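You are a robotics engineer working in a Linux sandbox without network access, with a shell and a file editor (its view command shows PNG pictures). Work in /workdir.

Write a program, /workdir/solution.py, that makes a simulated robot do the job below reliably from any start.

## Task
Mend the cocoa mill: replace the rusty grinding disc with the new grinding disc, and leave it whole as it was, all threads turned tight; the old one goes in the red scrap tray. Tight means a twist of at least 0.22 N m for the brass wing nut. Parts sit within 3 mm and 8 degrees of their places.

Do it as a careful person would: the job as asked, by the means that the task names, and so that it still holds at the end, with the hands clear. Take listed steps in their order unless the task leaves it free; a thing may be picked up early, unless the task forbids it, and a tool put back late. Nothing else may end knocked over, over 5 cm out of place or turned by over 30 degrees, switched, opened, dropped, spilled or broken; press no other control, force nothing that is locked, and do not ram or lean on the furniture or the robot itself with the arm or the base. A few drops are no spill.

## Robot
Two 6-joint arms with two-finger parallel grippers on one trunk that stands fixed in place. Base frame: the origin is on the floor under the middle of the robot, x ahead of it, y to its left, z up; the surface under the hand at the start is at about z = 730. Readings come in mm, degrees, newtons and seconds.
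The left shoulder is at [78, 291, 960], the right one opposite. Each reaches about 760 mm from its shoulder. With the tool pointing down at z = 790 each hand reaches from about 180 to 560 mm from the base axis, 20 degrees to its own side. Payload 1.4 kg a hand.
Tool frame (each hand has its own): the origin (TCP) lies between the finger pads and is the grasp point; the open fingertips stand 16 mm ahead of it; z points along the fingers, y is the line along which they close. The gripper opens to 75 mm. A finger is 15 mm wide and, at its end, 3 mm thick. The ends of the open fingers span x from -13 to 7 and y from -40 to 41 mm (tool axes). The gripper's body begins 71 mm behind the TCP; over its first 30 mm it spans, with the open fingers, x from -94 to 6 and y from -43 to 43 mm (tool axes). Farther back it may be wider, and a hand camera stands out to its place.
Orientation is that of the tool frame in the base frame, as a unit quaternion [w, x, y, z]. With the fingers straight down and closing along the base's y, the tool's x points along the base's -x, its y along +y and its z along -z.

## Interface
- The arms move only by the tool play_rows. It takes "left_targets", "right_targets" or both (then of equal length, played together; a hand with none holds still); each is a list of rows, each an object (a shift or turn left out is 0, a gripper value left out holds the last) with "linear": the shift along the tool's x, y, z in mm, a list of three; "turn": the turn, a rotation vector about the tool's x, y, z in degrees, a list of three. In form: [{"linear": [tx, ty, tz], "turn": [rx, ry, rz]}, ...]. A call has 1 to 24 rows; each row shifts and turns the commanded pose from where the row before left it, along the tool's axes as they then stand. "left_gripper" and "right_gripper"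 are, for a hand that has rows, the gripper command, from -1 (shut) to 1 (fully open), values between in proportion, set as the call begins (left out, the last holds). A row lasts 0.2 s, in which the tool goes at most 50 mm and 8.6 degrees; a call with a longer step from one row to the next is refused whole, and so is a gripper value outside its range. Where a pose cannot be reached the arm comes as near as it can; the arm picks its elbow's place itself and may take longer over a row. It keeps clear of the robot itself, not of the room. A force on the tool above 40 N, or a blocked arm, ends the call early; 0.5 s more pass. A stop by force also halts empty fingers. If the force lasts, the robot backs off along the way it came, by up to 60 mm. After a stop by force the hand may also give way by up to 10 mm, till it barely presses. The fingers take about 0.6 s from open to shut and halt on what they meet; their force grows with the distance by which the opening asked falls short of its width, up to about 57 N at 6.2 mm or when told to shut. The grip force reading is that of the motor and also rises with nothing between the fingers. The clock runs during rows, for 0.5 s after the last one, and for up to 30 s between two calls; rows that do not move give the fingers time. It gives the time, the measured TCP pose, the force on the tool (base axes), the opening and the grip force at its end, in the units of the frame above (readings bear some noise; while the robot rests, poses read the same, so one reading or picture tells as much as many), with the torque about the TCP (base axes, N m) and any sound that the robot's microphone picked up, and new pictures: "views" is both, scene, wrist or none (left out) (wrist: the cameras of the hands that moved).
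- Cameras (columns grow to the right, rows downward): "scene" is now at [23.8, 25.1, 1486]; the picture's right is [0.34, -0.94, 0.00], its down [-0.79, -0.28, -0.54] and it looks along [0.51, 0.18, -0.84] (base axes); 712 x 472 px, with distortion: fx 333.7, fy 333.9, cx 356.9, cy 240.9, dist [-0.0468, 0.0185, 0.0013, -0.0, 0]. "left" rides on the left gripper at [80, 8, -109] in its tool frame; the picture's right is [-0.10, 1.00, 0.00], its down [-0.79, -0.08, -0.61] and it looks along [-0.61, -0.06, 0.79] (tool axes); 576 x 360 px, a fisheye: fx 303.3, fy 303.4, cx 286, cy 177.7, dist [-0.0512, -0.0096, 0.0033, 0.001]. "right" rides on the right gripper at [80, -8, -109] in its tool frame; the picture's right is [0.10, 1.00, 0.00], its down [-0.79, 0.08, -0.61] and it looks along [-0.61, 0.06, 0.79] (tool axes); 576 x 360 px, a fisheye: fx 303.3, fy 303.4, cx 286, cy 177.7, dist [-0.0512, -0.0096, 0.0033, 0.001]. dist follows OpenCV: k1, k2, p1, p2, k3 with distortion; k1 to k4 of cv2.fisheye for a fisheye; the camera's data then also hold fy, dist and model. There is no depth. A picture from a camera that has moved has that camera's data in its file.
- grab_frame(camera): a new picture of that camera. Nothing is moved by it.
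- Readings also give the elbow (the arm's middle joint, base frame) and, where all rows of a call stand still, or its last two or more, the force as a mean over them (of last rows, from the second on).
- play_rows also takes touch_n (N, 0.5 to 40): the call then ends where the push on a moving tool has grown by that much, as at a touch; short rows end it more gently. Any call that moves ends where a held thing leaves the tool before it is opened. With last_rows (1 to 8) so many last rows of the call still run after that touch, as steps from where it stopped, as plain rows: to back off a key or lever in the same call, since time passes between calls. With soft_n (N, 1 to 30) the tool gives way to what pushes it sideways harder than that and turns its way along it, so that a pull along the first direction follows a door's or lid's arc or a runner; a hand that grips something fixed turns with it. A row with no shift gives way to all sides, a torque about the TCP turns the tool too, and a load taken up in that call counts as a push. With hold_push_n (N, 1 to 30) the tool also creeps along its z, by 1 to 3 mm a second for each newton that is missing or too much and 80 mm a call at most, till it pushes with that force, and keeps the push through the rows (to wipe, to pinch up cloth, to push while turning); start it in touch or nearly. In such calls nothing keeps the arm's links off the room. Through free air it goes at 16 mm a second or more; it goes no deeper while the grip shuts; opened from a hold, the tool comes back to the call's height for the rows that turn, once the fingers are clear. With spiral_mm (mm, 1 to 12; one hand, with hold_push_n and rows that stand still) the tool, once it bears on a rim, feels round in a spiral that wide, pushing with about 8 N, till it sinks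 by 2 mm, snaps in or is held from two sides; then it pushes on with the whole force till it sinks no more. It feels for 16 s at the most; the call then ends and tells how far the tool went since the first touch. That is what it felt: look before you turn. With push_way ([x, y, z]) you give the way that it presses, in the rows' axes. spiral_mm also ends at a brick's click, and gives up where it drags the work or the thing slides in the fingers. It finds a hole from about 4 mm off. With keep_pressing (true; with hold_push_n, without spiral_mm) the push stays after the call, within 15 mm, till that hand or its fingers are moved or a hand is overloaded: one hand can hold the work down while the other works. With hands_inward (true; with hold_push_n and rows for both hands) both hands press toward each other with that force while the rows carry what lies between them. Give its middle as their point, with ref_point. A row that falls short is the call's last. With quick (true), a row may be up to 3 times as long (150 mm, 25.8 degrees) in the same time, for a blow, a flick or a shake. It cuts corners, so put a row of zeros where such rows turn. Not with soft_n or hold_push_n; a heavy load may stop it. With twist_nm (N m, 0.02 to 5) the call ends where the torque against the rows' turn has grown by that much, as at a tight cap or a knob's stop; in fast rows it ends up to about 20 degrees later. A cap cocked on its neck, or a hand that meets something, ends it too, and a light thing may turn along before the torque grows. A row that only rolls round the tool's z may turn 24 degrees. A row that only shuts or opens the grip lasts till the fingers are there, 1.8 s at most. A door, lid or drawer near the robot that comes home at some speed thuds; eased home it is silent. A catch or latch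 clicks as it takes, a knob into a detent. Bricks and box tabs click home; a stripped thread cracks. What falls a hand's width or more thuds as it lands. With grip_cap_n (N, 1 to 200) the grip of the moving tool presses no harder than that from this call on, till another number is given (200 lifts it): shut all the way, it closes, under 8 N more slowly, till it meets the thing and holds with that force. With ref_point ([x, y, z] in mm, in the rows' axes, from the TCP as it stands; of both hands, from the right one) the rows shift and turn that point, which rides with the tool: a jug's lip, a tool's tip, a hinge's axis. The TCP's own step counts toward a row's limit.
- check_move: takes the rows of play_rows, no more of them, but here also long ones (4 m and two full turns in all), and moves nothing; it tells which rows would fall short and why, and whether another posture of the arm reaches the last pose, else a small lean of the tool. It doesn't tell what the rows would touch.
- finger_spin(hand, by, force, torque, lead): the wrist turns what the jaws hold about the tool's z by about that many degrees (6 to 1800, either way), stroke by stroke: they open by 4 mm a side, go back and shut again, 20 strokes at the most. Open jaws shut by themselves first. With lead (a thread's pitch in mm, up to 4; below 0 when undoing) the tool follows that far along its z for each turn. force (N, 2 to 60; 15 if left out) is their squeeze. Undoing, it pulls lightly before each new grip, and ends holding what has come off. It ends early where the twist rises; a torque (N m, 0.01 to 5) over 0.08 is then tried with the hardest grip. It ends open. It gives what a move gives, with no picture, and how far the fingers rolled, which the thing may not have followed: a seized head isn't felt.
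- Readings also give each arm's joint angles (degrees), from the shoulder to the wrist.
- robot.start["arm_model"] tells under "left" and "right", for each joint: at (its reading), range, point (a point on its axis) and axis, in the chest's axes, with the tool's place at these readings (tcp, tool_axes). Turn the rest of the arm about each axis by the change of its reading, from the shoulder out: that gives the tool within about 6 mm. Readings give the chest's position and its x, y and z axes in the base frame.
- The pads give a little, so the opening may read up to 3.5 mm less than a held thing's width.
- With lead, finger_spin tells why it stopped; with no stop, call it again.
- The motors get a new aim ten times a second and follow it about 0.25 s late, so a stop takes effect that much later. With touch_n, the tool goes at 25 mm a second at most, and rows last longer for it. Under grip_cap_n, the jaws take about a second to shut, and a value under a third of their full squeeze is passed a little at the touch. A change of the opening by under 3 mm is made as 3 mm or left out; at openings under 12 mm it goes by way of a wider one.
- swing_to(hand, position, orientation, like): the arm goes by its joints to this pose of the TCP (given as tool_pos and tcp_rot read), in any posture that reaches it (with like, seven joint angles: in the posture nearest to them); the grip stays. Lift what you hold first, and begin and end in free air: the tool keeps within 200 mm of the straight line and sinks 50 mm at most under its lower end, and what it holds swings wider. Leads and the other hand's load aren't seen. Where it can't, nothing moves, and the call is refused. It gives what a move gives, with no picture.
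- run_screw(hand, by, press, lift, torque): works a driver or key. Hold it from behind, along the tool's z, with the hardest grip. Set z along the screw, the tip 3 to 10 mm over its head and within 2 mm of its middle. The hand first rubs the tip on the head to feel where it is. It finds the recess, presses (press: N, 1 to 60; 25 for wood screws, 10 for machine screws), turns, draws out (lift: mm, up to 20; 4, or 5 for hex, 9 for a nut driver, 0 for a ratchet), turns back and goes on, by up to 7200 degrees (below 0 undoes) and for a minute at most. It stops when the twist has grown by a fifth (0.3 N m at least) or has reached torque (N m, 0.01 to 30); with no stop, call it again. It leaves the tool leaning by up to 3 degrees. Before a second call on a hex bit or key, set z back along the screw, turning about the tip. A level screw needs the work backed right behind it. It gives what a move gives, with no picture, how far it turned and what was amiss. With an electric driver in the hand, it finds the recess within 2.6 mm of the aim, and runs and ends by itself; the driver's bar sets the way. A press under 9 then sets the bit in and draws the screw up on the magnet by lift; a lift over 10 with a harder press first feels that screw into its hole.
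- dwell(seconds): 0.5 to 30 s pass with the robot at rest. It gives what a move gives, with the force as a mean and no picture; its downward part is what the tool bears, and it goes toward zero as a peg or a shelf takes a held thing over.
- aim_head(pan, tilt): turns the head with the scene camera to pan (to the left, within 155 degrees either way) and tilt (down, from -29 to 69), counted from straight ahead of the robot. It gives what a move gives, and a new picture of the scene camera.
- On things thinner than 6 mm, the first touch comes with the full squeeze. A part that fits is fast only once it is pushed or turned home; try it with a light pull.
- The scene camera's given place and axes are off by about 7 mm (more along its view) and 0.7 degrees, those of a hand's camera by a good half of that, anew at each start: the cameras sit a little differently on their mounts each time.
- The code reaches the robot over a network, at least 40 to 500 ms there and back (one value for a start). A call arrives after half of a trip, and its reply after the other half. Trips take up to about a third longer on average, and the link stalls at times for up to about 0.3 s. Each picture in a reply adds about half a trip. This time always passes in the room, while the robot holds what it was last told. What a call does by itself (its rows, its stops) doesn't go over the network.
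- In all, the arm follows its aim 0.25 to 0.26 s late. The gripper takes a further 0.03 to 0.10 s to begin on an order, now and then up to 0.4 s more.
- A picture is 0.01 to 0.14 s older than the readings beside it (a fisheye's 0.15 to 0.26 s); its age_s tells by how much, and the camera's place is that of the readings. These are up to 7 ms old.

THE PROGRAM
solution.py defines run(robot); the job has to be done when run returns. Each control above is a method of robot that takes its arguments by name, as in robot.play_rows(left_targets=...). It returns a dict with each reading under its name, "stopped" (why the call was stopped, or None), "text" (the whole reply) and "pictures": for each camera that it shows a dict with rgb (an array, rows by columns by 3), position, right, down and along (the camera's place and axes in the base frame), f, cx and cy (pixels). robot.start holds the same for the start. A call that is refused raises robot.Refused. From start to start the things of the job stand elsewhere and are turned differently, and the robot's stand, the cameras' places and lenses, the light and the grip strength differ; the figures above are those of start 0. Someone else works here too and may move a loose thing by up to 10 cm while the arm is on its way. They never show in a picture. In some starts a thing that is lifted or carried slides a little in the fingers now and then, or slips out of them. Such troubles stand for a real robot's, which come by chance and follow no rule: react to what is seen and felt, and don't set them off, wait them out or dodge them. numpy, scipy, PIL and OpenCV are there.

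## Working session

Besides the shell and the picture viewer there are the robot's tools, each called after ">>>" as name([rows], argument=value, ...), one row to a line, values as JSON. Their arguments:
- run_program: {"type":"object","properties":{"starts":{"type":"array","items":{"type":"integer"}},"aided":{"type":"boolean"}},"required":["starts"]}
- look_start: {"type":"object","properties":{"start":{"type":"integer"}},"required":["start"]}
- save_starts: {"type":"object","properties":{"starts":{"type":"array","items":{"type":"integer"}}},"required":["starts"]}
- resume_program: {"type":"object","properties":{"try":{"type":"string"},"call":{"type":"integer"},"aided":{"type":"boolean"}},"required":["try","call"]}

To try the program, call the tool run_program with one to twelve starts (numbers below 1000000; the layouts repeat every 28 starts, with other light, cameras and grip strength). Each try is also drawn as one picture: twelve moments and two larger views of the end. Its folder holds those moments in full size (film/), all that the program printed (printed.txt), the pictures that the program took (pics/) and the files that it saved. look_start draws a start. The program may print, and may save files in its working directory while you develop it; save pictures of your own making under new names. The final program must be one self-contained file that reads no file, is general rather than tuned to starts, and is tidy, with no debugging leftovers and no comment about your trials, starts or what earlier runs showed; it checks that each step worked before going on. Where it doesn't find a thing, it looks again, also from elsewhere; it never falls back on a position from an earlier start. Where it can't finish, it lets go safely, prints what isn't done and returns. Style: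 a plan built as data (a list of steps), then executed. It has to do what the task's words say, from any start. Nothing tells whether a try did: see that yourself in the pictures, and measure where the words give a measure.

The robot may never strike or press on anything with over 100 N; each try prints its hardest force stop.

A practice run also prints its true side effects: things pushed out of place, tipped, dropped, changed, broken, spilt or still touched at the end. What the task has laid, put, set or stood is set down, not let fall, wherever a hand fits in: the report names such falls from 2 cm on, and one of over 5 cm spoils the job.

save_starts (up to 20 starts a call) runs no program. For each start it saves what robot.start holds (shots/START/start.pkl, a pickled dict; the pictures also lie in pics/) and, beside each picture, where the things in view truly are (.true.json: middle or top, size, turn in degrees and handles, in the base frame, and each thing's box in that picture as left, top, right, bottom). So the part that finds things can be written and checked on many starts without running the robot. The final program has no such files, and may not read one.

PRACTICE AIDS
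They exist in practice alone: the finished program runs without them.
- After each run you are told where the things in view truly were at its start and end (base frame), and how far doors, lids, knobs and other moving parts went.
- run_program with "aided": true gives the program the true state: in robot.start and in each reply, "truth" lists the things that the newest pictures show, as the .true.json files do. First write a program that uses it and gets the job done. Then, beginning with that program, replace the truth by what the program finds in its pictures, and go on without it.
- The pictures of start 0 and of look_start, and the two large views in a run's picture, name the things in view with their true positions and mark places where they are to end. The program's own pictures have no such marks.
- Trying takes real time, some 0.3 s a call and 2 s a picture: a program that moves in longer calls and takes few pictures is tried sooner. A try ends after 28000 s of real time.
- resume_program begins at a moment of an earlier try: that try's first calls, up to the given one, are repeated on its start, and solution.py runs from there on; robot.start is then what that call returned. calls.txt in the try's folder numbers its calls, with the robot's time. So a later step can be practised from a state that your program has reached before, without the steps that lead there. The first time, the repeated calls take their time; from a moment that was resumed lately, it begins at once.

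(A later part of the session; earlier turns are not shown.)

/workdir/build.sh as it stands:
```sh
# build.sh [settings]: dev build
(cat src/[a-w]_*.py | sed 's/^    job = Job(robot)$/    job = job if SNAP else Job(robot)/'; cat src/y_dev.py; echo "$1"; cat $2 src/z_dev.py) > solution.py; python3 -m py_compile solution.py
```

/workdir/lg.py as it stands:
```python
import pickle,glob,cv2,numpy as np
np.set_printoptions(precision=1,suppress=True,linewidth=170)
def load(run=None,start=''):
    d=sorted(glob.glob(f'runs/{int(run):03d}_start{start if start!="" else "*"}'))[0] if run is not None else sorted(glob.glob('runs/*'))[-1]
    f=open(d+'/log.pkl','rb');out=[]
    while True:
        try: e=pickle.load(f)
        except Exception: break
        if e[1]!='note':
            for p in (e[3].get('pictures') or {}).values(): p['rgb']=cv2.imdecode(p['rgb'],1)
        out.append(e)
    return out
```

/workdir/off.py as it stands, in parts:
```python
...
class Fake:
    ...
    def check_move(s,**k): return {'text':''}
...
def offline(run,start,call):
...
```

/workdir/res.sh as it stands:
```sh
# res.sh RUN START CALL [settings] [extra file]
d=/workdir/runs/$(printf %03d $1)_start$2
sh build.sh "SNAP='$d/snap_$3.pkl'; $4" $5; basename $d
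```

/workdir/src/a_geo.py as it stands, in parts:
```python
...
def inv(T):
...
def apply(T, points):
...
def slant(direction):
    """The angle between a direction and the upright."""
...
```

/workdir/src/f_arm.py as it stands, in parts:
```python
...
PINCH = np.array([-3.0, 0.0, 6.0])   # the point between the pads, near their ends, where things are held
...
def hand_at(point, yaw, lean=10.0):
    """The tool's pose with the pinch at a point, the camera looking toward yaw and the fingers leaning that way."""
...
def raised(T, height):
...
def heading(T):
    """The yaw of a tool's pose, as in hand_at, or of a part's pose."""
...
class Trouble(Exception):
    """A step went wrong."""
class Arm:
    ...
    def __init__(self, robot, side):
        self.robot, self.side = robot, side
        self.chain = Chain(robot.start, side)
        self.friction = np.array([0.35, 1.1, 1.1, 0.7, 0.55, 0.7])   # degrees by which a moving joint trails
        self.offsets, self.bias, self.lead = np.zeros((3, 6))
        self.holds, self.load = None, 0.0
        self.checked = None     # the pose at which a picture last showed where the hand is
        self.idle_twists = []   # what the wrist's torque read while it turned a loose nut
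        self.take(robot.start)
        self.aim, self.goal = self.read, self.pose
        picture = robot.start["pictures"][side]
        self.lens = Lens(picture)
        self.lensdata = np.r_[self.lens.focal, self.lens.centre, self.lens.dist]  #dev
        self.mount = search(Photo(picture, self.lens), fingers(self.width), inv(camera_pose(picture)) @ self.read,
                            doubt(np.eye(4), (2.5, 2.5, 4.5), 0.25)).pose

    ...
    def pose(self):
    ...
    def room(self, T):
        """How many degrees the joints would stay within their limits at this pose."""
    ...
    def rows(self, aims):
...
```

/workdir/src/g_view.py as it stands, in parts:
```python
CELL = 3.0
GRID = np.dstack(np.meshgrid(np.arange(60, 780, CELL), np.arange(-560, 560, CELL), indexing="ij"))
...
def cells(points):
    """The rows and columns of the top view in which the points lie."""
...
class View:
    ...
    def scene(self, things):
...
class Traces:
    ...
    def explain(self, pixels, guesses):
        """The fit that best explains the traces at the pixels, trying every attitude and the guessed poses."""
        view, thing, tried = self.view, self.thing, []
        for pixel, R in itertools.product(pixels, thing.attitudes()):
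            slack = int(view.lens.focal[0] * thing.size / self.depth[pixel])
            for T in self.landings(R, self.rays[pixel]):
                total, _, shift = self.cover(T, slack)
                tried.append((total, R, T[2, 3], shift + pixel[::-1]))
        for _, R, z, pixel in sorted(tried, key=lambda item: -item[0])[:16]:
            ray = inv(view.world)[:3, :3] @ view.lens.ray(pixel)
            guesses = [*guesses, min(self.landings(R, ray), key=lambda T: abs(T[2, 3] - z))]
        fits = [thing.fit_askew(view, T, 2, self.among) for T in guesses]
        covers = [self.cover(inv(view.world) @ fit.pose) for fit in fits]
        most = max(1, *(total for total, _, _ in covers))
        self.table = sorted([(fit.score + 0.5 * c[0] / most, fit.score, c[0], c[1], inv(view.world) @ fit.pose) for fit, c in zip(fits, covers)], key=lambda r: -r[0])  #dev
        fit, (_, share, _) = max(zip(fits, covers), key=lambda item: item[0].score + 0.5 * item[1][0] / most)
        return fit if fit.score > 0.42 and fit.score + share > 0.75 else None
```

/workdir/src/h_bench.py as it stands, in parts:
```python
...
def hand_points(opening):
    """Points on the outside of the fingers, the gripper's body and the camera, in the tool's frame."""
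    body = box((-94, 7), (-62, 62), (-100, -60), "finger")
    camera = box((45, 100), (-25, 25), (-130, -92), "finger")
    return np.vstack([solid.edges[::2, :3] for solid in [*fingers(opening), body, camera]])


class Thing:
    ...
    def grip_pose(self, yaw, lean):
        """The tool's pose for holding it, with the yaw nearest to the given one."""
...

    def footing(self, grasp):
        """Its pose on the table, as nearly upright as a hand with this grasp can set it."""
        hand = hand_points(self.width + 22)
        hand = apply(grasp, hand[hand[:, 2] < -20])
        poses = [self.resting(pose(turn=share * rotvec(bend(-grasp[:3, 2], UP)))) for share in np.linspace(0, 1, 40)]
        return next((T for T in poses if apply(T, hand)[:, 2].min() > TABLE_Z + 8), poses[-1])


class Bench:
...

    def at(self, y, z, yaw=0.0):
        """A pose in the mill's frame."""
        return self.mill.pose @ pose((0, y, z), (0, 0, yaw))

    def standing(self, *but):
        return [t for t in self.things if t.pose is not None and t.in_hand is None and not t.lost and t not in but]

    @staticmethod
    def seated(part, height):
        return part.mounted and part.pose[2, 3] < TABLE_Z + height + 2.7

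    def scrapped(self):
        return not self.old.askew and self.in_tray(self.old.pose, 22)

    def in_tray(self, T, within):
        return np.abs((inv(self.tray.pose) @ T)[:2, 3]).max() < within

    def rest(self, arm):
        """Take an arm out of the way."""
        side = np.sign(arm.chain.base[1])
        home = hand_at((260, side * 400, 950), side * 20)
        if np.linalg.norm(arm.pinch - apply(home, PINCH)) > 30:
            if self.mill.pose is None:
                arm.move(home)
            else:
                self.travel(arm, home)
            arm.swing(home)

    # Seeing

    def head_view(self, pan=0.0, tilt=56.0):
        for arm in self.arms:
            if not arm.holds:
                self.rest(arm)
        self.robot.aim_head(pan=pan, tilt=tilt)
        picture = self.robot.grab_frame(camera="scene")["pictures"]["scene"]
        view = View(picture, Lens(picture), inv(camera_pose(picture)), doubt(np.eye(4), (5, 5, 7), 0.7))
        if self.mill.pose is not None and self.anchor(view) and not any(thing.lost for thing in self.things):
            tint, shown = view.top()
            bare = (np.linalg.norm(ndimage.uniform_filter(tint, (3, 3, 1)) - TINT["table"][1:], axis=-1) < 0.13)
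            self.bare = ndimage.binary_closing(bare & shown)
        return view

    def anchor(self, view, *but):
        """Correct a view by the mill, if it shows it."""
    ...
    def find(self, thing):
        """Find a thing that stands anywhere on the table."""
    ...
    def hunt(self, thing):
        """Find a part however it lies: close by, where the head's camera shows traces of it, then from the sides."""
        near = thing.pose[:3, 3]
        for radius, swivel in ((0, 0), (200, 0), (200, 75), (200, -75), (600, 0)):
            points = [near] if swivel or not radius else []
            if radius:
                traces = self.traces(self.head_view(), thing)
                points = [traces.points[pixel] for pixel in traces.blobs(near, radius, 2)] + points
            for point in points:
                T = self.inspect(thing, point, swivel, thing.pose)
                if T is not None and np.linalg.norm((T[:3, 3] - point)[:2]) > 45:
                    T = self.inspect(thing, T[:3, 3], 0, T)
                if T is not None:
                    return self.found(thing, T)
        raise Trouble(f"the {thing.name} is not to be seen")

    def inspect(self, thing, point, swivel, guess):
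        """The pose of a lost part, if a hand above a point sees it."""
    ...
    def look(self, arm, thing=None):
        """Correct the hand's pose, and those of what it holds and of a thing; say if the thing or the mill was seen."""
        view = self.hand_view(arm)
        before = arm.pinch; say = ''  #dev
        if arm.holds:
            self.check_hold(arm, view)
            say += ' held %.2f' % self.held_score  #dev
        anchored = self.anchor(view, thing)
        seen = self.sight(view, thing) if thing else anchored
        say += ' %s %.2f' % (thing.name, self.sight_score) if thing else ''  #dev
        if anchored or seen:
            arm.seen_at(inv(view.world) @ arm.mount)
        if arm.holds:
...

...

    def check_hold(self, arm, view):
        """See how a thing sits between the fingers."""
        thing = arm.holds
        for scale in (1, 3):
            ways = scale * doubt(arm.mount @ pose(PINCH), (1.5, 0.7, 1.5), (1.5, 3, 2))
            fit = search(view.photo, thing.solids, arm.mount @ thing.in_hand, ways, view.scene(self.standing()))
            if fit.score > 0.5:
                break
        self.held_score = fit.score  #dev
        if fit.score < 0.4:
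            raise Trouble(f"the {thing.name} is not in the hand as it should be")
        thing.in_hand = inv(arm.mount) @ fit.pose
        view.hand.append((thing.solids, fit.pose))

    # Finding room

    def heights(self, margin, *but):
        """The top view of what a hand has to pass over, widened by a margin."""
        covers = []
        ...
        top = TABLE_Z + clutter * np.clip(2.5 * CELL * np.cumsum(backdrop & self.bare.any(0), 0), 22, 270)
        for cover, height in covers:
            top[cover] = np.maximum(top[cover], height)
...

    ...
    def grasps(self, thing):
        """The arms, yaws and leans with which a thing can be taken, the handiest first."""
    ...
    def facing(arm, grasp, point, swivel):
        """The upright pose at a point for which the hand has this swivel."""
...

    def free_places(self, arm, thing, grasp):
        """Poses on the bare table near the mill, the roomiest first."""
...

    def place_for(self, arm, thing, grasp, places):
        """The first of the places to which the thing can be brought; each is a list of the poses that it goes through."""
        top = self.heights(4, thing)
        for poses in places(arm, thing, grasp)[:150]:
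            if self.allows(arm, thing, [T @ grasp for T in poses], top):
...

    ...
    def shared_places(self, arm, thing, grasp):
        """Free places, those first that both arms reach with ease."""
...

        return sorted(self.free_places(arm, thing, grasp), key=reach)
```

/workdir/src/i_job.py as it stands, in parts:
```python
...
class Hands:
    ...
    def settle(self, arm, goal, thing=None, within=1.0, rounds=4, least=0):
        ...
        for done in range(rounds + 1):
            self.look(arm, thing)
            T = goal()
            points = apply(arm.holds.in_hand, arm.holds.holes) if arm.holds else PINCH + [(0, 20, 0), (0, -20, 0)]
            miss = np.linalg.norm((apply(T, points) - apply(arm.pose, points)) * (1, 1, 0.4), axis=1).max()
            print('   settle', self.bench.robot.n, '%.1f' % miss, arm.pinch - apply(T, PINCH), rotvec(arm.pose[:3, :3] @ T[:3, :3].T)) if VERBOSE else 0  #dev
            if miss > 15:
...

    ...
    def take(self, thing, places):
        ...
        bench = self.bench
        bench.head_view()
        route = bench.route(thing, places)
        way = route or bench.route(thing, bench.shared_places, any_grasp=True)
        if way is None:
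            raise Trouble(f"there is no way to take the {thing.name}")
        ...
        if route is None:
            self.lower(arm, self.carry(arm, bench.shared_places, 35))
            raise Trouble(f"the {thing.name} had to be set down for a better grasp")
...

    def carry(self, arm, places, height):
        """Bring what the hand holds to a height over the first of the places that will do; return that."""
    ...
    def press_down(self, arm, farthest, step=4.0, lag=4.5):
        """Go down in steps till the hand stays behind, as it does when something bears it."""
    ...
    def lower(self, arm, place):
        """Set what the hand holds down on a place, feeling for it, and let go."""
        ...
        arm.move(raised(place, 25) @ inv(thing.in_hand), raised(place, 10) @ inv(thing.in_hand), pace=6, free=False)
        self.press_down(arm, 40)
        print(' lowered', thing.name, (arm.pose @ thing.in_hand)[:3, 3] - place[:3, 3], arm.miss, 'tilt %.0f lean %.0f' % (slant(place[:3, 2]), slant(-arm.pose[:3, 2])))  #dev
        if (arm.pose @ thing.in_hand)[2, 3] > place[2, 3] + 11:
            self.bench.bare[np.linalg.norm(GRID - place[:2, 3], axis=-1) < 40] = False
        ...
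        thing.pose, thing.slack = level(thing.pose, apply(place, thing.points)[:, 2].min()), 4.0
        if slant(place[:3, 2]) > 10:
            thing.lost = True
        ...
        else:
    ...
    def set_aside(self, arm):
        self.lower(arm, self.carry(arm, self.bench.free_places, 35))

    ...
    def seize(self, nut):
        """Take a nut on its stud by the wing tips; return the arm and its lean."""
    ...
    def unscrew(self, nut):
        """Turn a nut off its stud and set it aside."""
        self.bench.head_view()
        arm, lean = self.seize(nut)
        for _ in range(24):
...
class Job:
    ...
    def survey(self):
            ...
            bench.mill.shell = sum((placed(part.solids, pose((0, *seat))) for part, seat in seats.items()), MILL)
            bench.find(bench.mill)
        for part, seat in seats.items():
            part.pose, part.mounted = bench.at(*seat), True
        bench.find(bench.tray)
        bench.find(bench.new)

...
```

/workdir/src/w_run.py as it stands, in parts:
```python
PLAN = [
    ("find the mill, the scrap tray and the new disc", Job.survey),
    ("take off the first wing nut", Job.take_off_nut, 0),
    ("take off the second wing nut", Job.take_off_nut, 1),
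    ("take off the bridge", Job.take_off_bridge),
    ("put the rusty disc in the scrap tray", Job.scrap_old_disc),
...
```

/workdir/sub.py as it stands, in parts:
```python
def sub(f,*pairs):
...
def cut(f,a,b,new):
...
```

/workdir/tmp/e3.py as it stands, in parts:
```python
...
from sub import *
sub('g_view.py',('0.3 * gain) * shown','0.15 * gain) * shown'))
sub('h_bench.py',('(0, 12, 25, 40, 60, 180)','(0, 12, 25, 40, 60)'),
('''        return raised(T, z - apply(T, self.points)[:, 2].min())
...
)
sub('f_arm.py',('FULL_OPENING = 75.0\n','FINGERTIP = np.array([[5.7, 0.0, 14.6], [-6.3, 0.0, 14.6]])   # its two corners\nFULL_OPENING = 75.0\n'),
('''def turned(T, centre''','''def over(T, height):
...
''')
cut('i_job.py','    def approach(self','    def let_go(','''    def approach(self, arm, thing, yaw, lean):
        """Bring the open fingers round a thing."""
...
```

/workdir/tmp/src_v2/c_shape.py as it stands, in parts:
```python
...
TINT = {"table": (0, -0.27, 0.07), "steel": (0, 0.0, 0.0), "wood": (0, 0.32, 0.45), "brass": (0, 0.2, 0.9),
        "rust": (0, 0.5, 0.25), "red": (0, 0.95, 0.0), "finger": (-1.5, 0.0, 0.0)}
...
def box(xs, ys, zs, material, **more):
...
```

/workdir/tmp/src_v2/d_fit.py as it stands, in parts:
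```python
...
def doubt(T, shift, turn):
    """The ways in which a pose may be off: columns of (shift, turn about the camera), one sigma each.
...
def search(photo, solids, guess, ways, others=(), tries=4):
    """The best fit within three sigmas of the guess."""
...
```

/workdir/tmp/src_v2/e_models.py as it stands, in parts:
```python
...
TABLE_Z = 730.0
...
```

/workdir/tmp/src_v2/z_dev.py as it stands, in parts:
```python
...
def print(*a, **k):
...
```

View /workdir/tmp/b.png

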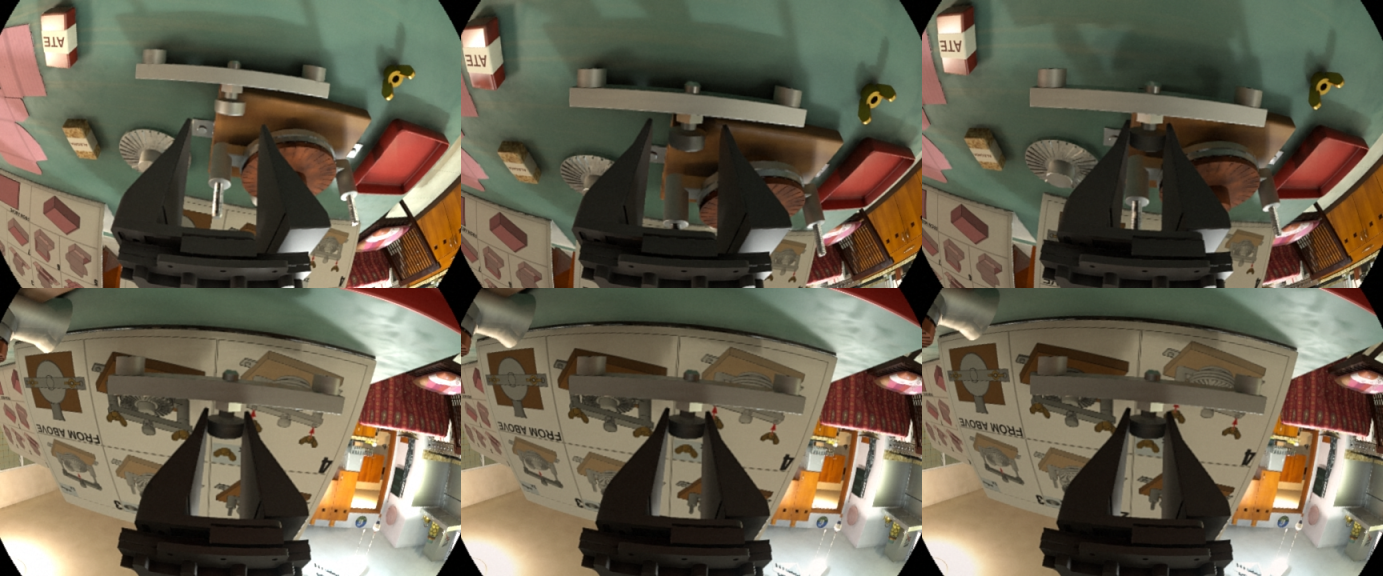

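```bash
cd /workdir && cat > t24.py <<'EOF'
from off import *
import collections
job=offline(20,7,334);b=job.bench;nut=b.nuts[0];arm=b.arms[0]
L=load(20,7)
k=[e[3] for e in L if e[1]=='note' and e[2]=='look' and e[3]['held'] and 374<e[0]<380][0]
H=inv(k['X'])@k['world']@k['poses'][k['held']];grasp=inv(H)
print('grasp z',grasp[:3,2],'y',grasp[:3,1],slant(-grasp[:3,2]),grasp[:3,3]);F=nut.footing(grasp);print('tilt',slant(F[:3,2]),'lean',slant(-(F@grasp)[:3,2]),(F@grasp)[2,:3])
nut.in_hand=H
top=b.heights(4,nut);pts=hand_points(nut.width+20);C=collections.Counter()
P=b.shared_places(arm,nut,grasp);print(len(P))
for i,p in enumerate(P):
    T=p[0]@grasp;W=apply(T,pts);d=top[cells(W)]-W[:,2];j=d.argmax()
    above=raised(T,max(45,TABLE_Z+115+nut.pinch-T[2,3]))
    why='hit %s top %d'%('tip' if pts[j,2]>0 else 'body',top[cells(W[j])]) if d[j]>-1 else 'room' if arm.room(T)<2 else 'above' if arm.room(above)<2 else 'ok'
    C[why,i<150]+=1
print(C)
print(apply(F@grasp,pts)[pts[:,2]>0][:,2].min())
EOF
python3 t24.py
```

```text
grasp z [ 1.  -0.  -0.2] y [-0. -1. -0.] 79.1527514865037 [-11.3   0.5  14.1]
tilt 40.591154608463434 lean 38.56159687804026 [ 0.6 -0.  -0.8]
803
Counter({('hit body top 752', False): 202, ('hit body top 850', False): 128, ('hit body top 819', False): 57, ('hit body top 751', False): 56, ('hit body top 751', True): 48, ('room', False): 32, ('hit body top 1000', False): 26, ('hit body top 819', True): 23, ('hit body top 850', True): 21, ('hit body top 827', False): 16, ('hit body top 744', False): 14, ('hit body top 781', False): 14, ('hit body top 754', False): 12, ('hit body top 781', True): 11, ('hit body top 752', True): 11, ('hit body top 842', False): 11, ('hit body top 992', False): 11, ('hit body top 753', True): 10, ('hit body top 753', False): 10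, ('hit body top 827', True): 8, ('hit body top 902', False): 7, ('room', True): 6, ('hit body top 744', True): 6, ('above', False): 6, ('hit body top 962', False): 6, ('hit tip top 752', False): 5, ('above', True): 4, ('hit body top 985', False): 4, ('hit body top 970', False): 4, ('hit body top 910', False): 4, ('hit body top 872', False): 4, ('hit body top 955', False): 4, ('hit body top 775', False): 3, ('hit body top 977', False): 3, ('hit body top 947', False): 3, ('hit body top 940', False): 3, ('hit body top 775', True): 2, ('hit body top 865', False): 2, ('ok', False): 1, ('hit body top 880', False): 1, ('hit body top 895', False): 1, ('hit body top 925', False): 1, ('hit body top 887', False): 1, ('hit body top 917', False): 1})
737.8989111125189
```

```bash
cd /workdir && cat > tmp/e4.py <<'EOF'
import sys; sys.path.insert(0,'/workdir')
from sub import *
sub('g_view.py',('return fit if fit.score > 0.42 and fit.score + share > 0.75 else None','return fit if fit.score + min(0.2, share / 2) > 0.61 else None'))
sub('h_bench.py',
('''    body = box((-94, 7), (-62, 62), (-100, -60), "finger")''','''    body = box((-94, 7), (-47, 47), (-105, -60), "finger")'''),
('''    def footing(self, grasp):
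        """Its pose on the table, as nearly upright as a hand with this grasp can set it."""''','''    def footing(self, grasp, clearance):
        """Its pose on the table, as nearly upright as a hand with this grasp and clearance can set it."""'''),
('TABLE_Z + 8), poses[-1])','TABLE_Z + clearance), poses[-1])'),
('''        if self.mill.pose is not None and self.anchor(view) and not any(thing.lost for thing in self.things):
            tint, shown = view.top()
            bare = (np.linalg.norm(ndimage.uniform_filter(tint, (3, 3, 1)) - TINT["table"][1:], axis=-1) < 0.13)
            self.bare = ndimage.binary_closing(bare & shown)
        return view
''','''        if self.mill.pose is not None:
            self.anchor(view)
        return view

    def chart(self):
        """See where the table is bare."""
        tint, shown = self.head_view().top()
        bare = np.linalg.norm(ndimage.uniform_filter(tint, (3, 3, 1)) - TINT["table"][1:], axis=-1) < 0.13
        self.bare = ndimage.binary_closing(bare & shown)
'''),
('''                    T = self.inspect(thing, T[:3, 3], 0, T)
                if T is not None:
''','''                    closer = self.inspect(thing, T[:3, 3], 0, T)
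                    T = T if closer is None else closer
                if T is not None:
'''),
('''        if arm.holds:
            self.check_hold(arm, view)
''','''        if arm.holds:
            arm.hold_seen = self.check_hold(arm, view)
'''),
('for poses in places(arm, thing, grasp)[:150]:','for poses in places(arm, thing, grasp):'),
)
cut('h_bench.py','    def check_hold(','    # Finding room','''    def check_hold(self, arm, view):
        """See how a thing sits between the fingers; say if that could be made out."""
        thing, among, fits = arm.holds, view.scene(self.standing()), []
        pinch = arm.mount @ pose(PINCH)
        for scale, swing in ((1, 0), (3, 0), (3, -35), (3, 35), (3, -70), (3, 70)):
            guess = pinch @ pose(turn=(0, swing, 0)) @ pose(-PINCH) @ thing.in_hand
            fit = search(view.photo, thing.solids, guess, scale * doubt(pinch, (1.5, 0.7, 1.5), (1.5, 3, 2)), among)
            fits.append((fit.score - 0.03 * (scale > 1) - 0.05 * bool(swing), fit.pose))
            if fits[-1][0] > 0.48:
                break
        score, T = max(fits, key=lambda item: item[0])
        self.held_score = score  #dev
        if score > 0.4:
            thing.in_hand = inv(arm.mount) @ T
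        view.hand.append((thing.solids, arm.mount @ thing.in_hand))
        return score > 0.4

''')
cut('h_bench.py','    def heights(self','        for cover, height in covers','''    @staticmethod
    def footprint(points):
        hull = cv2.convexHull(np.column_stack(cells(points)[::-1]).astype(np.int32))
        return cv2.fillConvexPoly(np.zeros(GRID.shape[:2], np.uint8), hull, 1) > 0

    def heights(self, margin, *but):
        """The top view of what a hand has to pass over, widened by a margin."""
        covers = []
        for thing in self.things:
            for solid in thing.solids if thing.pose is not None and not thing.lost else []:
                corners = apply(thing.pose, solid.corners)
                covers.append((self.footprint(corners), corners[:, 2].max() if thing in self.standing(*but) else 0))
        known = ndimage.binary_dilation(np.any([cover for cover, _ in covers], 0), iterations=5)
        backdrop = ~np.logical_or.accumulate(self.bare[::-1])[::-1] & (GRID[..., 0] > self.mill.pose[0, 3] + 150)
        table = ndimage.binary_erosion(self.footprint(GRID[self.bare]), iterations=4)
        clutter = ndimage.binary_opening(~self.bare & ~known & (table | backdrop), np.ones((3, 3)))
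        top = TABLE_Z + clutter * np.clip(2.5 * CELL * np.cumsum(backdrop & self.bare.any(0), 0), 22, 270)
''')
cut('h_bench.py','    def free_places(','    def place_for(','''    def free_places(self, arm, thing, grasp, clearance=8):
        """Poses on the bare table near the mill, the roomiest first."""
        room = ndimage.distance_transform_edt(self.bare & (self.heights(0) <= TABLE_Z)) * CELL
        footing, options = thing.footing(grasp, clearance), []
        wanted = 42 + slant(footing[:3, 2]) / 2
        for xy in GRID[::5, ::5][room[::5, ::5] > 30]:
            distance = np.linalg.norm(xy - self.mill.pose[:2, 3])
            reach = np.linalg.norm(xy - arm.chain.base[:2])
            for swivel in range(-100, 101, 20) if distance < 280 and reach < 600 else ():
                place = self.facing(arm, footing @ grasp, (*xy, 0), swivel) @ footing
                gap = room[cells(apply(place, thing.points[::3]))].min()
                if gap > 18:
                    cost = distance + 4 * max(0, wanted - gap) + abs(swivel) / 4 + abs(reach - 380) / 3
                    options.append((cost, place))
        return [[place] for _, place in sorted(options, key=lambda option: option[0])]

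    def any_places(self, arm, thing, grasp):
        """Free places, and after them those on which the thing is left more and more tilted."""
        for clearance in (8, 26, 55):
            yield from self.free_places(arm, thing, grasp, clearance)

''')
sub('h_bench.py',('''        return sorted(self.free_places(arm, thing, grasp), key=reach)''','''        places = self.free_places(arm, thing, grasp)
        return places if thing.askew else sorted(places, key=reach)'''))
sub('f_arm.py',('self.holds, self.load = None, 0.0\n','self.holds, self.load, self.hold_seen = None, 0.0, False\n'))
sub('i_job.py',('''        bench.head_view()
        route = bench.route(thing, places)
        way = route or bench.route(thing, bench.shared_places, any_grasp=True)
''','''        bench.chart()
        route = bench.route(thing, places)
        detour = bench.free_places if thing.askew else bench.shared_places
        way = route or bench.route(thing, detour, any_grasp=True) or bench.route(thing, bench.any_places, any_grasp=True)
'''),
('self.lower(arm, self.carry(arm, bench.shared_places, 35))','self.lower(arm, self.carry(arm, detour, 35))'),
('self.carry(arm, self.bench.free_places, 35)','self.carry(arm, self.bench.any_places, 35)'),
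('''        self.bench.head_view()
        arm, lean = self.seize(nut)''','''        self.bench.chart()
        arm, lean = self.seize(nut)'''),
('''            bench.find(bench.mill)
''','''            bench.find(bench.mill)
'''),
('''        bench.find(bench.tray)
''','''        bench.chart()
        bench.find(bench.tray)
'''),
('''            self.look(arm, thing)
            T = goal()
''','''            self.look(arm, thing)
            if arm.holds and not arm.hold_seen:
                raise Trouble(f"the {arm.holds.name} is not in the hand as it should be")
            T = goal()
'''),
("        if (arm.pose @ thing.in_hand)[2, 3] > place[2, 3] + 11:","        if arm.hold_seen and (arm.pose @ thing.in_hand)[2, 3] > place[2, 3] + 11:"),
("        if slant(place[:3, 2]) > 10:","        if slant(place[:3, 2]) > 10 or not arm.hold_seen:"),
("        self.press_down(arm, 40)\n","        self.press_down(arm, 52)\n"),
)
sub('h_bench.py',('''        places = self.free_places(arm, thing, grasp)
        return places if thing.askew else sorted(places, key=reach)''','''        return sorted(self.free_places(arm, thing, grasp), key=reach)'''))
EOF
python3 tmp/e4.py && python3 t24.py 2>&1 | tail -3 | cut -c1-300; cat > t25.py <<'EOF'
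from off import *
import time
job=offline(*map(int,sys.argv[1:4]));b=job.bench
for t in b.things:
    if t.askew:
        t0=time.time();G=list(b.grasps(t));print(t.name,t.pose[:3,3],slant(t.pose[:3,2]),len(G),time.time()-t0)
        for arm,yaw,lean in G[:8]:
            t0=time.time();T=t.grip_pose(yaw,lean);g=inv(t.pose)@T;P=b.place_for(arm,t,g,b.free_places)
            print('  ',arm.side,'sw %.0f lean %d inpart %.0f'%(arm.swivel(T),lean,slant(-g[:3,2])),None if P is None else (P[:3,3],'tilt %.0f sw %.0f'%(slant(P[:3,2]),arm.swivel(P@g))),'%.1fs'%(time.time()-t0))
EOF
sed -i 's/nut.footing(grasp)/nut.footing(grasp,8)/' t24.py; python3 t24.py | tail -2 | grep -o "('ok'[^:]*: [0-9]*"; python3 t25.py 20 7 334; python3 t25.py 20 7 448; python3 t25.py 20 7 596
```

```text
    print('grasp z',grasp[:3,2],'y',grasp[:3,1],slant(-grasp[:3,2]),grasp[:3,3]);F=nut.footing(grasp);print('tilt',slant(F[:3,2]),'lean',slant(-(F@grasp)[:3,2]),(F@grasp)[2,:3])
                                                                                   ~~~~~~~~~~~^^^^^^^
TypeError: Thing.footing() missing 1 required positional argument: 'clearance'
('ok', False): 48
first wing nut [303.1 -74.9 745.7] 119.8022227334147 15 0.7705118656158447
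   left sw -92 lean 40 inpart 80 (array([285. ,  85. , 735.5]), 'tilt 39 sw -60') 3.6s
   left sw -91 lean 32 inpart 88 (array([300. ,  70. , 736.7]), 'tilt 50 sw 101') 2.0s
   left sw -91 lean 24 inpart 96 (array([300. ,  70. , 737.3]), 'tilt 57 sw 101') 2.0s
   left sw -91 lean 17 inpart 103 (array([300. ,  70. , 738.1]), 'tilt 66 sw 101') 1.9s
   left sw -91 lean 10 inpart 110 (array([300. ,  70. , 738.5]), 'tilt 73 sw 101') 2.0s
   right sw -9 lean 10 inpart 130 (array([285. ,  25. , 738.8]), 'tilt 83 sw 19') 0.3s
   left sw -91 lean 0 inpart 120 None 20.8s
   left sw 87 lean 10 inpart 130 (array([ 300. , -245. ,  738.8]), 'tilt 83 sw -19') 0.1s
first wing nut [234.8 -72.7 743.1] 93.48560939221586 0 0.7391846179962158
bridge [ 337.9 -195.3  741.9] 61.487189567244506 7 0.9057357311248779
   right sw -17 lean 10 inpart 71 (array([555. ,  10. , 732.7]), 'tilt 16 sw -39') 0.8s
   right sw -17 lean 17 inpart 78 (array([555. ,  10. , 733.6]), 'tilt 22 sw -39') 1.1s
   right sw -17 lean 24 inpart 85 (array([555. ,  10. , 734.8]), 'tilt 31 sw -39') 1.1s
   right sw -17 lean 32 inpart 93 (array([555. ,  10. , 735.8]), 'tilt 38 sw -39') 1.5s
   right sw -17 lean 40 inpart 101 None 1.6s
   left sw -121 lean -28 inpart 89 None 1.7s
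   left sw -121 lean -34 inpart 95 None 1.7s
first wing nut [234.8 -72.7 743.1] 93.48560939221586 0 0.7333300113677979
```

```bash
cd /workdir && cat > t26.py <<'EOF'
from off import *
job=offline(*map(int,sys.argv[1:4]));b=job.bench
t=[t for t in b.things if t.askew][0];top=b.heights(4,t);pts=hand_points(t.width+20)
print(t.pose)
for arm in b.arms:
  for yaw in heading(t.pose)+np.array([0,180]):
    out=[]
    for lean in (-34,-20,0,10,24,40):
        T=t.grip_pose(yaw,lean);W=apply(T,pts);d=top[cells(W)]-W[:,2];j=d.argmax()
        above=raised(T,max(45,TABLE_Z+115+t.pinch-T[2,3]))
        out.append('%d:%s'%(lean,'hit %s %d'%('tip' if pts[j,2]>0 else 'body',top[cells(W[j])]) if d[j]>-1 else 'room%.0f'%arm.room(T) if arm.room(T)<2 else 'above' if arm.room(above)<2 else 'ok'))
    print(arm.side,'%.0f'%arm.swivel(T),out)
im=cv2.applyColorMap(np.clip((top-730)*2,0,255).astype(np.uint8),cv2.COLORMAP_TURBO);cv2.circle(im,tuple(int(v) for v in cells(t.pose[:3,3])[::-1]),2,(255,255,255))
cv2.imwrite('tmp/a.png',cv2.resize(im[::-1,::-1],None,fx=2,fy=2,interpolation=0))
EOF
python3 t26.py 20 7 448
```

```text
[[  0.1  -0.   -1.  234.8]
 [ -0.3  -1.   -0.  -72.7]
 [ -1.    0.3  -0.1 743.1]
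 [  0.    0.    0.    1. ]]
left -114 ['-34:hit body 850', '-20:hit body 850', '0:hit body 850', '10:hit body 850', '24:hit body 850', '40:hit tip 752']
left 66 ['-34:hit tip 752', '-20:hit tip 752', '0:hit body 850', '10:hit body 850', '24:hit body 850', '40:hit body 850']
right 124 ['-34:hit body 850', '-20:hit body 850', '0:hit body 850', '10:hit body 850', '24:hit body 850', '40:hit tip 752']
right -56 ['-34:hit tip 752', '-20:hit tip 752', '0:hit body 850', '10:hit body 850', '24:hit body 850', '40:hit body 850']
```

View /workdir/tmp/a.png

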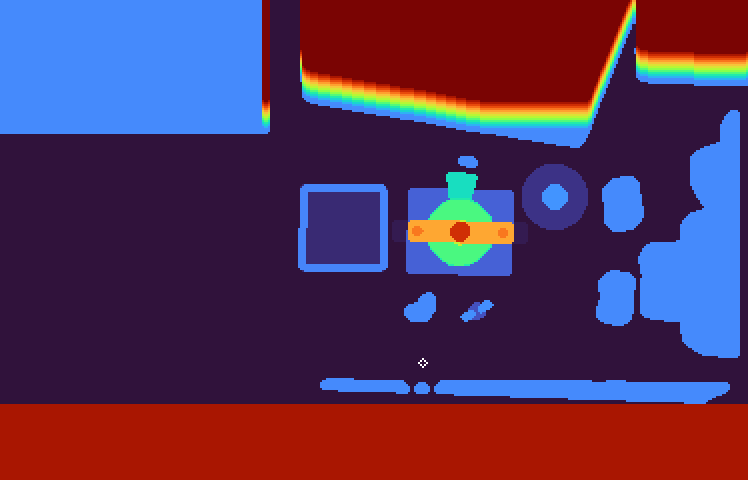

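```bash
cd /workdir && cat > src/x9.py <<'EOF'
def probe(job):
    b=job.bench;b.head_view();texts=set()
    arm=b.arms[1]
    for y in (-250,-150,-75,0,80):
        for yaw,lean in ((0,0),(0,35),(90,0),(-45,10),(180-60,0),(60,-30)):
            row=[]
            for z in (742,790):
              last=None
              for x in range(300,150,-15):
                T=hand_at((x,y,z),yaw,lean)
                if arm.room(T)<0: last='ik%d'%x;break
                t=b.robot.check_move(**arm.rows([hand_at((330,y,900),yaw,lean),T]))['text']
                if 'short' in t:
                    W=apply(T,hand_points(60));j=W[:,0].argmin();last='%d(%d,%d,%d)'%(x,*W[j]);texts.add(t[:330]);break
              row.append(last)
            print(y,yaw,lean,row)
    print(list(texts)[:3])
PLAN[3:]=[('probe',probe)]
EOF
sh res.sh 18 7 301 "STOP=True" src/x9.py
```

```text
018_start7
```

>>> resume_program(try="018_start7", call=301, aided=true)

```text
start 7: the program ran to its end; ended at 668 s after 256 calls; force stops 0; side effects: none; picture: runs/021_start7/film.png
truly, at the start (base frame, mm): new grinding disc middle [494.0, -281.0, 742.0], turned -7.0 degrees; mill bridge middle [440.0, -139.0, 819.0], turned -90.0 degrees; brass wing nut middle [440.0, -75.0, 830.0], turned -90.0 degrees; brass wing nut middle [440.0, -203.0, 830.0], turned -90.0 degrees; rusty grinding disc middle [440.0, -139.0, 788.0], turned -90.0 degrees; red scrap tray top [440.0, 36.0, 734.0], turned -90.0 degrees; quince paste middle [340.0, -369.0, 739.0], turned 174.0 degrees; red scrap tray middle [440.0, 36.0, 741.0], turned -90.0 degrees; pink gift box left inner wall middle [370.0, -446.0, 731.0], turned to 0.0 degrees (shut 90.0, open 0.0); amaranth bar middle [480.0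, -379.0, 739.0], turned -173.0 degrees; pink gift box left wall top middle [370.0, -474.0, 731.0], turned to 0.0 degrees (shut 90.0, open 0.0); pink gift box left front ear middle [292.0, -507.0, 731.0], turned to -0.0 degrees (shut 90.0, open 0.0); pink gift box left outer wall middle [370.0, -502.0, 731.0], turned to -0.0 degrees (shut 90.0, open 0.0); pink gift box left back ear middle [448.0, -507.0, 731.0], turned to 0.0 degrees (shut 90.0, open 0.0); pink gift box left lid wing middle [530.0, -517.0, 731.0], turned to 0.0 degrees (shut 90.0, open 0.0); pink gift box front wall middle [291.0, -614.0, 731.0], turned to 0.0 degrees (shut 90.0, open 0.0)
truly, at the end (base frame, mm): new grinding disc middle [494.0, -281.0, 742.0], turned -7.0 degrees; mill bridge middle [440.0, -139.0, 819.0], turned -90.0 degrees; brass wing nut middle [323.0, -93.0, 741.0], turned 132.0 degrees; brass wing nut middle [323.0, -167.0, 741.0], turned -60.0 degrees; rusty grinding disc middle [440.0, -139.0, 788.0], turned -90.0 degrees; red scrap tray top [440.0, 36.0, 734.0], turned -90.0 degrees; quince paste middle [340.0, -369.0, 739.0], turned 174.0 degrees; pink gift box left front ear middle [292.0, -507.0, 731.0], turned to -0.0 degrees (shut 90.0, open 0.0); pink gift box left inner wall middle [370.0, -446.0, 731.0], turned to 0.0 degrees (shut 90.0, open 0.0); pink gift box left wall top middle [370.0, -474.0, 731.0], turned to 0.0 degrees (shut 90.0, open 0.0); pink gift box left outer wall middle [370.0, -502.0, 731.0], turned to -0.0 degrees (shut 90.0, open 0.0); amaranth bar middle [480.0, -379.0, 739.0], turned -173.0 degrees; pink gift box left back ear middle [448.0, -507.0, 731.0], turned to 0.0 degrees (shut 90.0, open 0.0); pink gift box front wall middle [291.0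, -614.0, 731.0], turned to 0.0 degrees (shut 90.0, open 0.0); pink gift box middle [370.0, -614.0, 731.0], turned -90.0 degrees; pink gift box back wall middle [449.0, -614.0, 731.0], turned to -0.0 degrees (shut 90.0, open 0.0)
truly, parts that move: pink gift box left inner wall turns from 90 (shut) to 0 (open) degrees: 0 at the start, 0 to 0 on the way, 0 at the end; pink gift box left wall top turns from 90 (shut) to 0 (open) degrees: 0 at the start, 0 to 0 on the way, 0 at the end; pink gift box left front ear turns from 90 (shut) to 0 (open) degrees: -0 at the start, -0 to -0 on the way, -0 at the end; pink gift box left outer wall turns from 90 (shut) to 0 (open) degrees: -0 at the start, -0 to -0 on the way, -0 at the end; pink gift box left back ear turns from 90 (shut) to 0 (open) degrees: 0 at the start, 0 to 0 on the way, 0 at the end; pink gift box left lid wing turns from 90 (shut) to 0 (open) degrees: 0 at the start, 0 to 0 on the way, 0 at the end; pink gift box front wall turns from 90 (shut) to 0 (open) degrees: 0 at the start, 0 to 0 on the way, 0 at the end; pink gift box back wall turns from 90 (shut) to 0 (open) degrees: -0 at the start, -0 to -0 on the way, -0 at the end
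The mill is mended.
```

```bash
cd /workdir && cat runs/021_start7/dev.txt | cut -c1-900
```

```text
== step 3 probe call 301
-250 0 0 ['255(152,-226,878)', '195(92,-226,926)']
-250 0 35 ['300(137,-226,794)', '300(137,-226,842)']
-250 90 0 ['210(161,-257,789)', '210(161,-257,837)']
-250 -45 10 ['255(149,-179,854)', '210(104,-179,902)']
-250 120 0 ['255(168,-194,811)', '255(168,-194,859)']
-250 60 -30 ['195(154,-270,881)', '195(154,-270,929)']
-150 0 0 ['255(152,-126,878)', '165(62,-126,926)']
-150 0 35 ['300(137,-126,794)', '300(137,-126,842)']
-150 90 0 ['210(161,-157,789)', '210(161,-157,837)']
-150 -45 10 ['255(149,-79,854)', '210(104,-79,902)']
-150 120 0 ['255(168,-94,811)', '255(168,-94,859)']
-150 60 -30 ['300(259,-170,881)', '300(259,-170,929)']
-75 0 0 ['255(152,-51,878)', '165(62,-51,926)']
-75 0 35 ['300(137,-51,794)', '300(137,-51,842)']
-75 90 0 ['210(161,-82,789)', '210(161,-82,837)']
-75 -45 10 ['255(149,-4,854)', '210(104,-4,902)']
-75 120 0 ['255(168,-19,811)', '255(168,-19,859)']
-75 60 -30 ['300(259,-95,881)', '300(259,-95,929)']
0 0 0 ['255(152,23,878)', '165(62,23,926)']
0 0 35 ['300(137,23,794)', '300(137,23,842)']
0 90 0 ['210(161,-7,789)', '210(161,-7,837)']
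0 -45 10 ['255(149,70,854)', '210(104,70,902)']
0 120 0 ['255(168,55,811)', '255(168,55,859)']
0 60 -30 ['ik300', 'ik300']
80 0 0 ['255(152,103,878)', '165(62,103,926)']
80 0 35 ['300(137,103,794)', '300(137,103,842)']
80 90 0 ['300(251,72,789)', '300(251,72,837)']
80 -45 10 ['255(149,150,854)', '210(104,150,902)']
80 120 0 ['255(168,135,811)', '255(168,135,859)']
80 60 -30 ['ik300', 'ik300']
["right hand would fall short: row 2 (row 2: the arm would meet the robot's body; short by 9.0 mm and 0.0 degrees; no clear posture reaches the last pose from here; it does with the tool turned by [-14.0, 4.0, 0.0] degrees about the base axes)", "right hand would fall short: row 2 (row 2: the arm would meet the robot's body; short by 12.0 mm and 0.0 degrees; no clear posture reaches the last pose from here)", 'right hand would fall short: row 1 (row 1: joint 4 at its end (1 is at the shoulder); short by 19.0 mm and 6.0 degrees; another posture of the arm reaches the last pose)']
The mill is mended.
```

```bash
cd /workdir && ls && wc -l src/*.py && cat build.sh res.sh
```

```text
__pycache__
ba.py
build.sh
hv.py
lg.py
mdl.py
mont.py
off.py
pics
res.sh
runs
shots
solution.py
src
start0
sub.py
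t1.py
t10.py
t11.py
t12.py
t13.py
t14.py
t15.py
t16.py
t17.py
t18.py
t19.py
t2.py
t20.py
t21.py
t22.py
t23.py
t24.py
t25.py
t26.py
t3.py
t4.py
t5.py
t6.py
t7.py
t8.py
t9.py
tab.py
tmp
    96 src/a_geo.py
    54 src/b_cam.py
   100 src/c_shape.py
   136 src/d_fit.py
    66 src/e_models.py
   196 src/f_arm.py
   163 src/g_view.py
   445 src/h_bench.py
   449 src/i_job.py
    45 src/w_run.py
    44 src/x1.py
    55 src/x2.py
    55 src/x3.py
    35 src/x4.py
    40 src/x5.py
     6 src/x6.py
    18 src/x7.py
    25 src/x8.py
    18 src/x9.py
    31 src/xdev.py
    26 src/y_dev.py
    27 src/z_dev.py
  2130 total
# build.sh [settings]: dev build
(cat src/[a-w]_*.py | sed 's/^    job = Job(robot)$/    job = job if SNAP else Job(robot)/'; cat src/y_dev.py; echo "$1"; cat $2 src/z_dev.py) > solution.py; python3 -m py_compile solution.py
# res.sh RUN START CALL [settings] [extra file]
d=/workdir/runs/$(printf %03d $1)_start$2
sh build.sh "SNAP='$d/snap_$3.pkl'; $4" $5; basename $d
```

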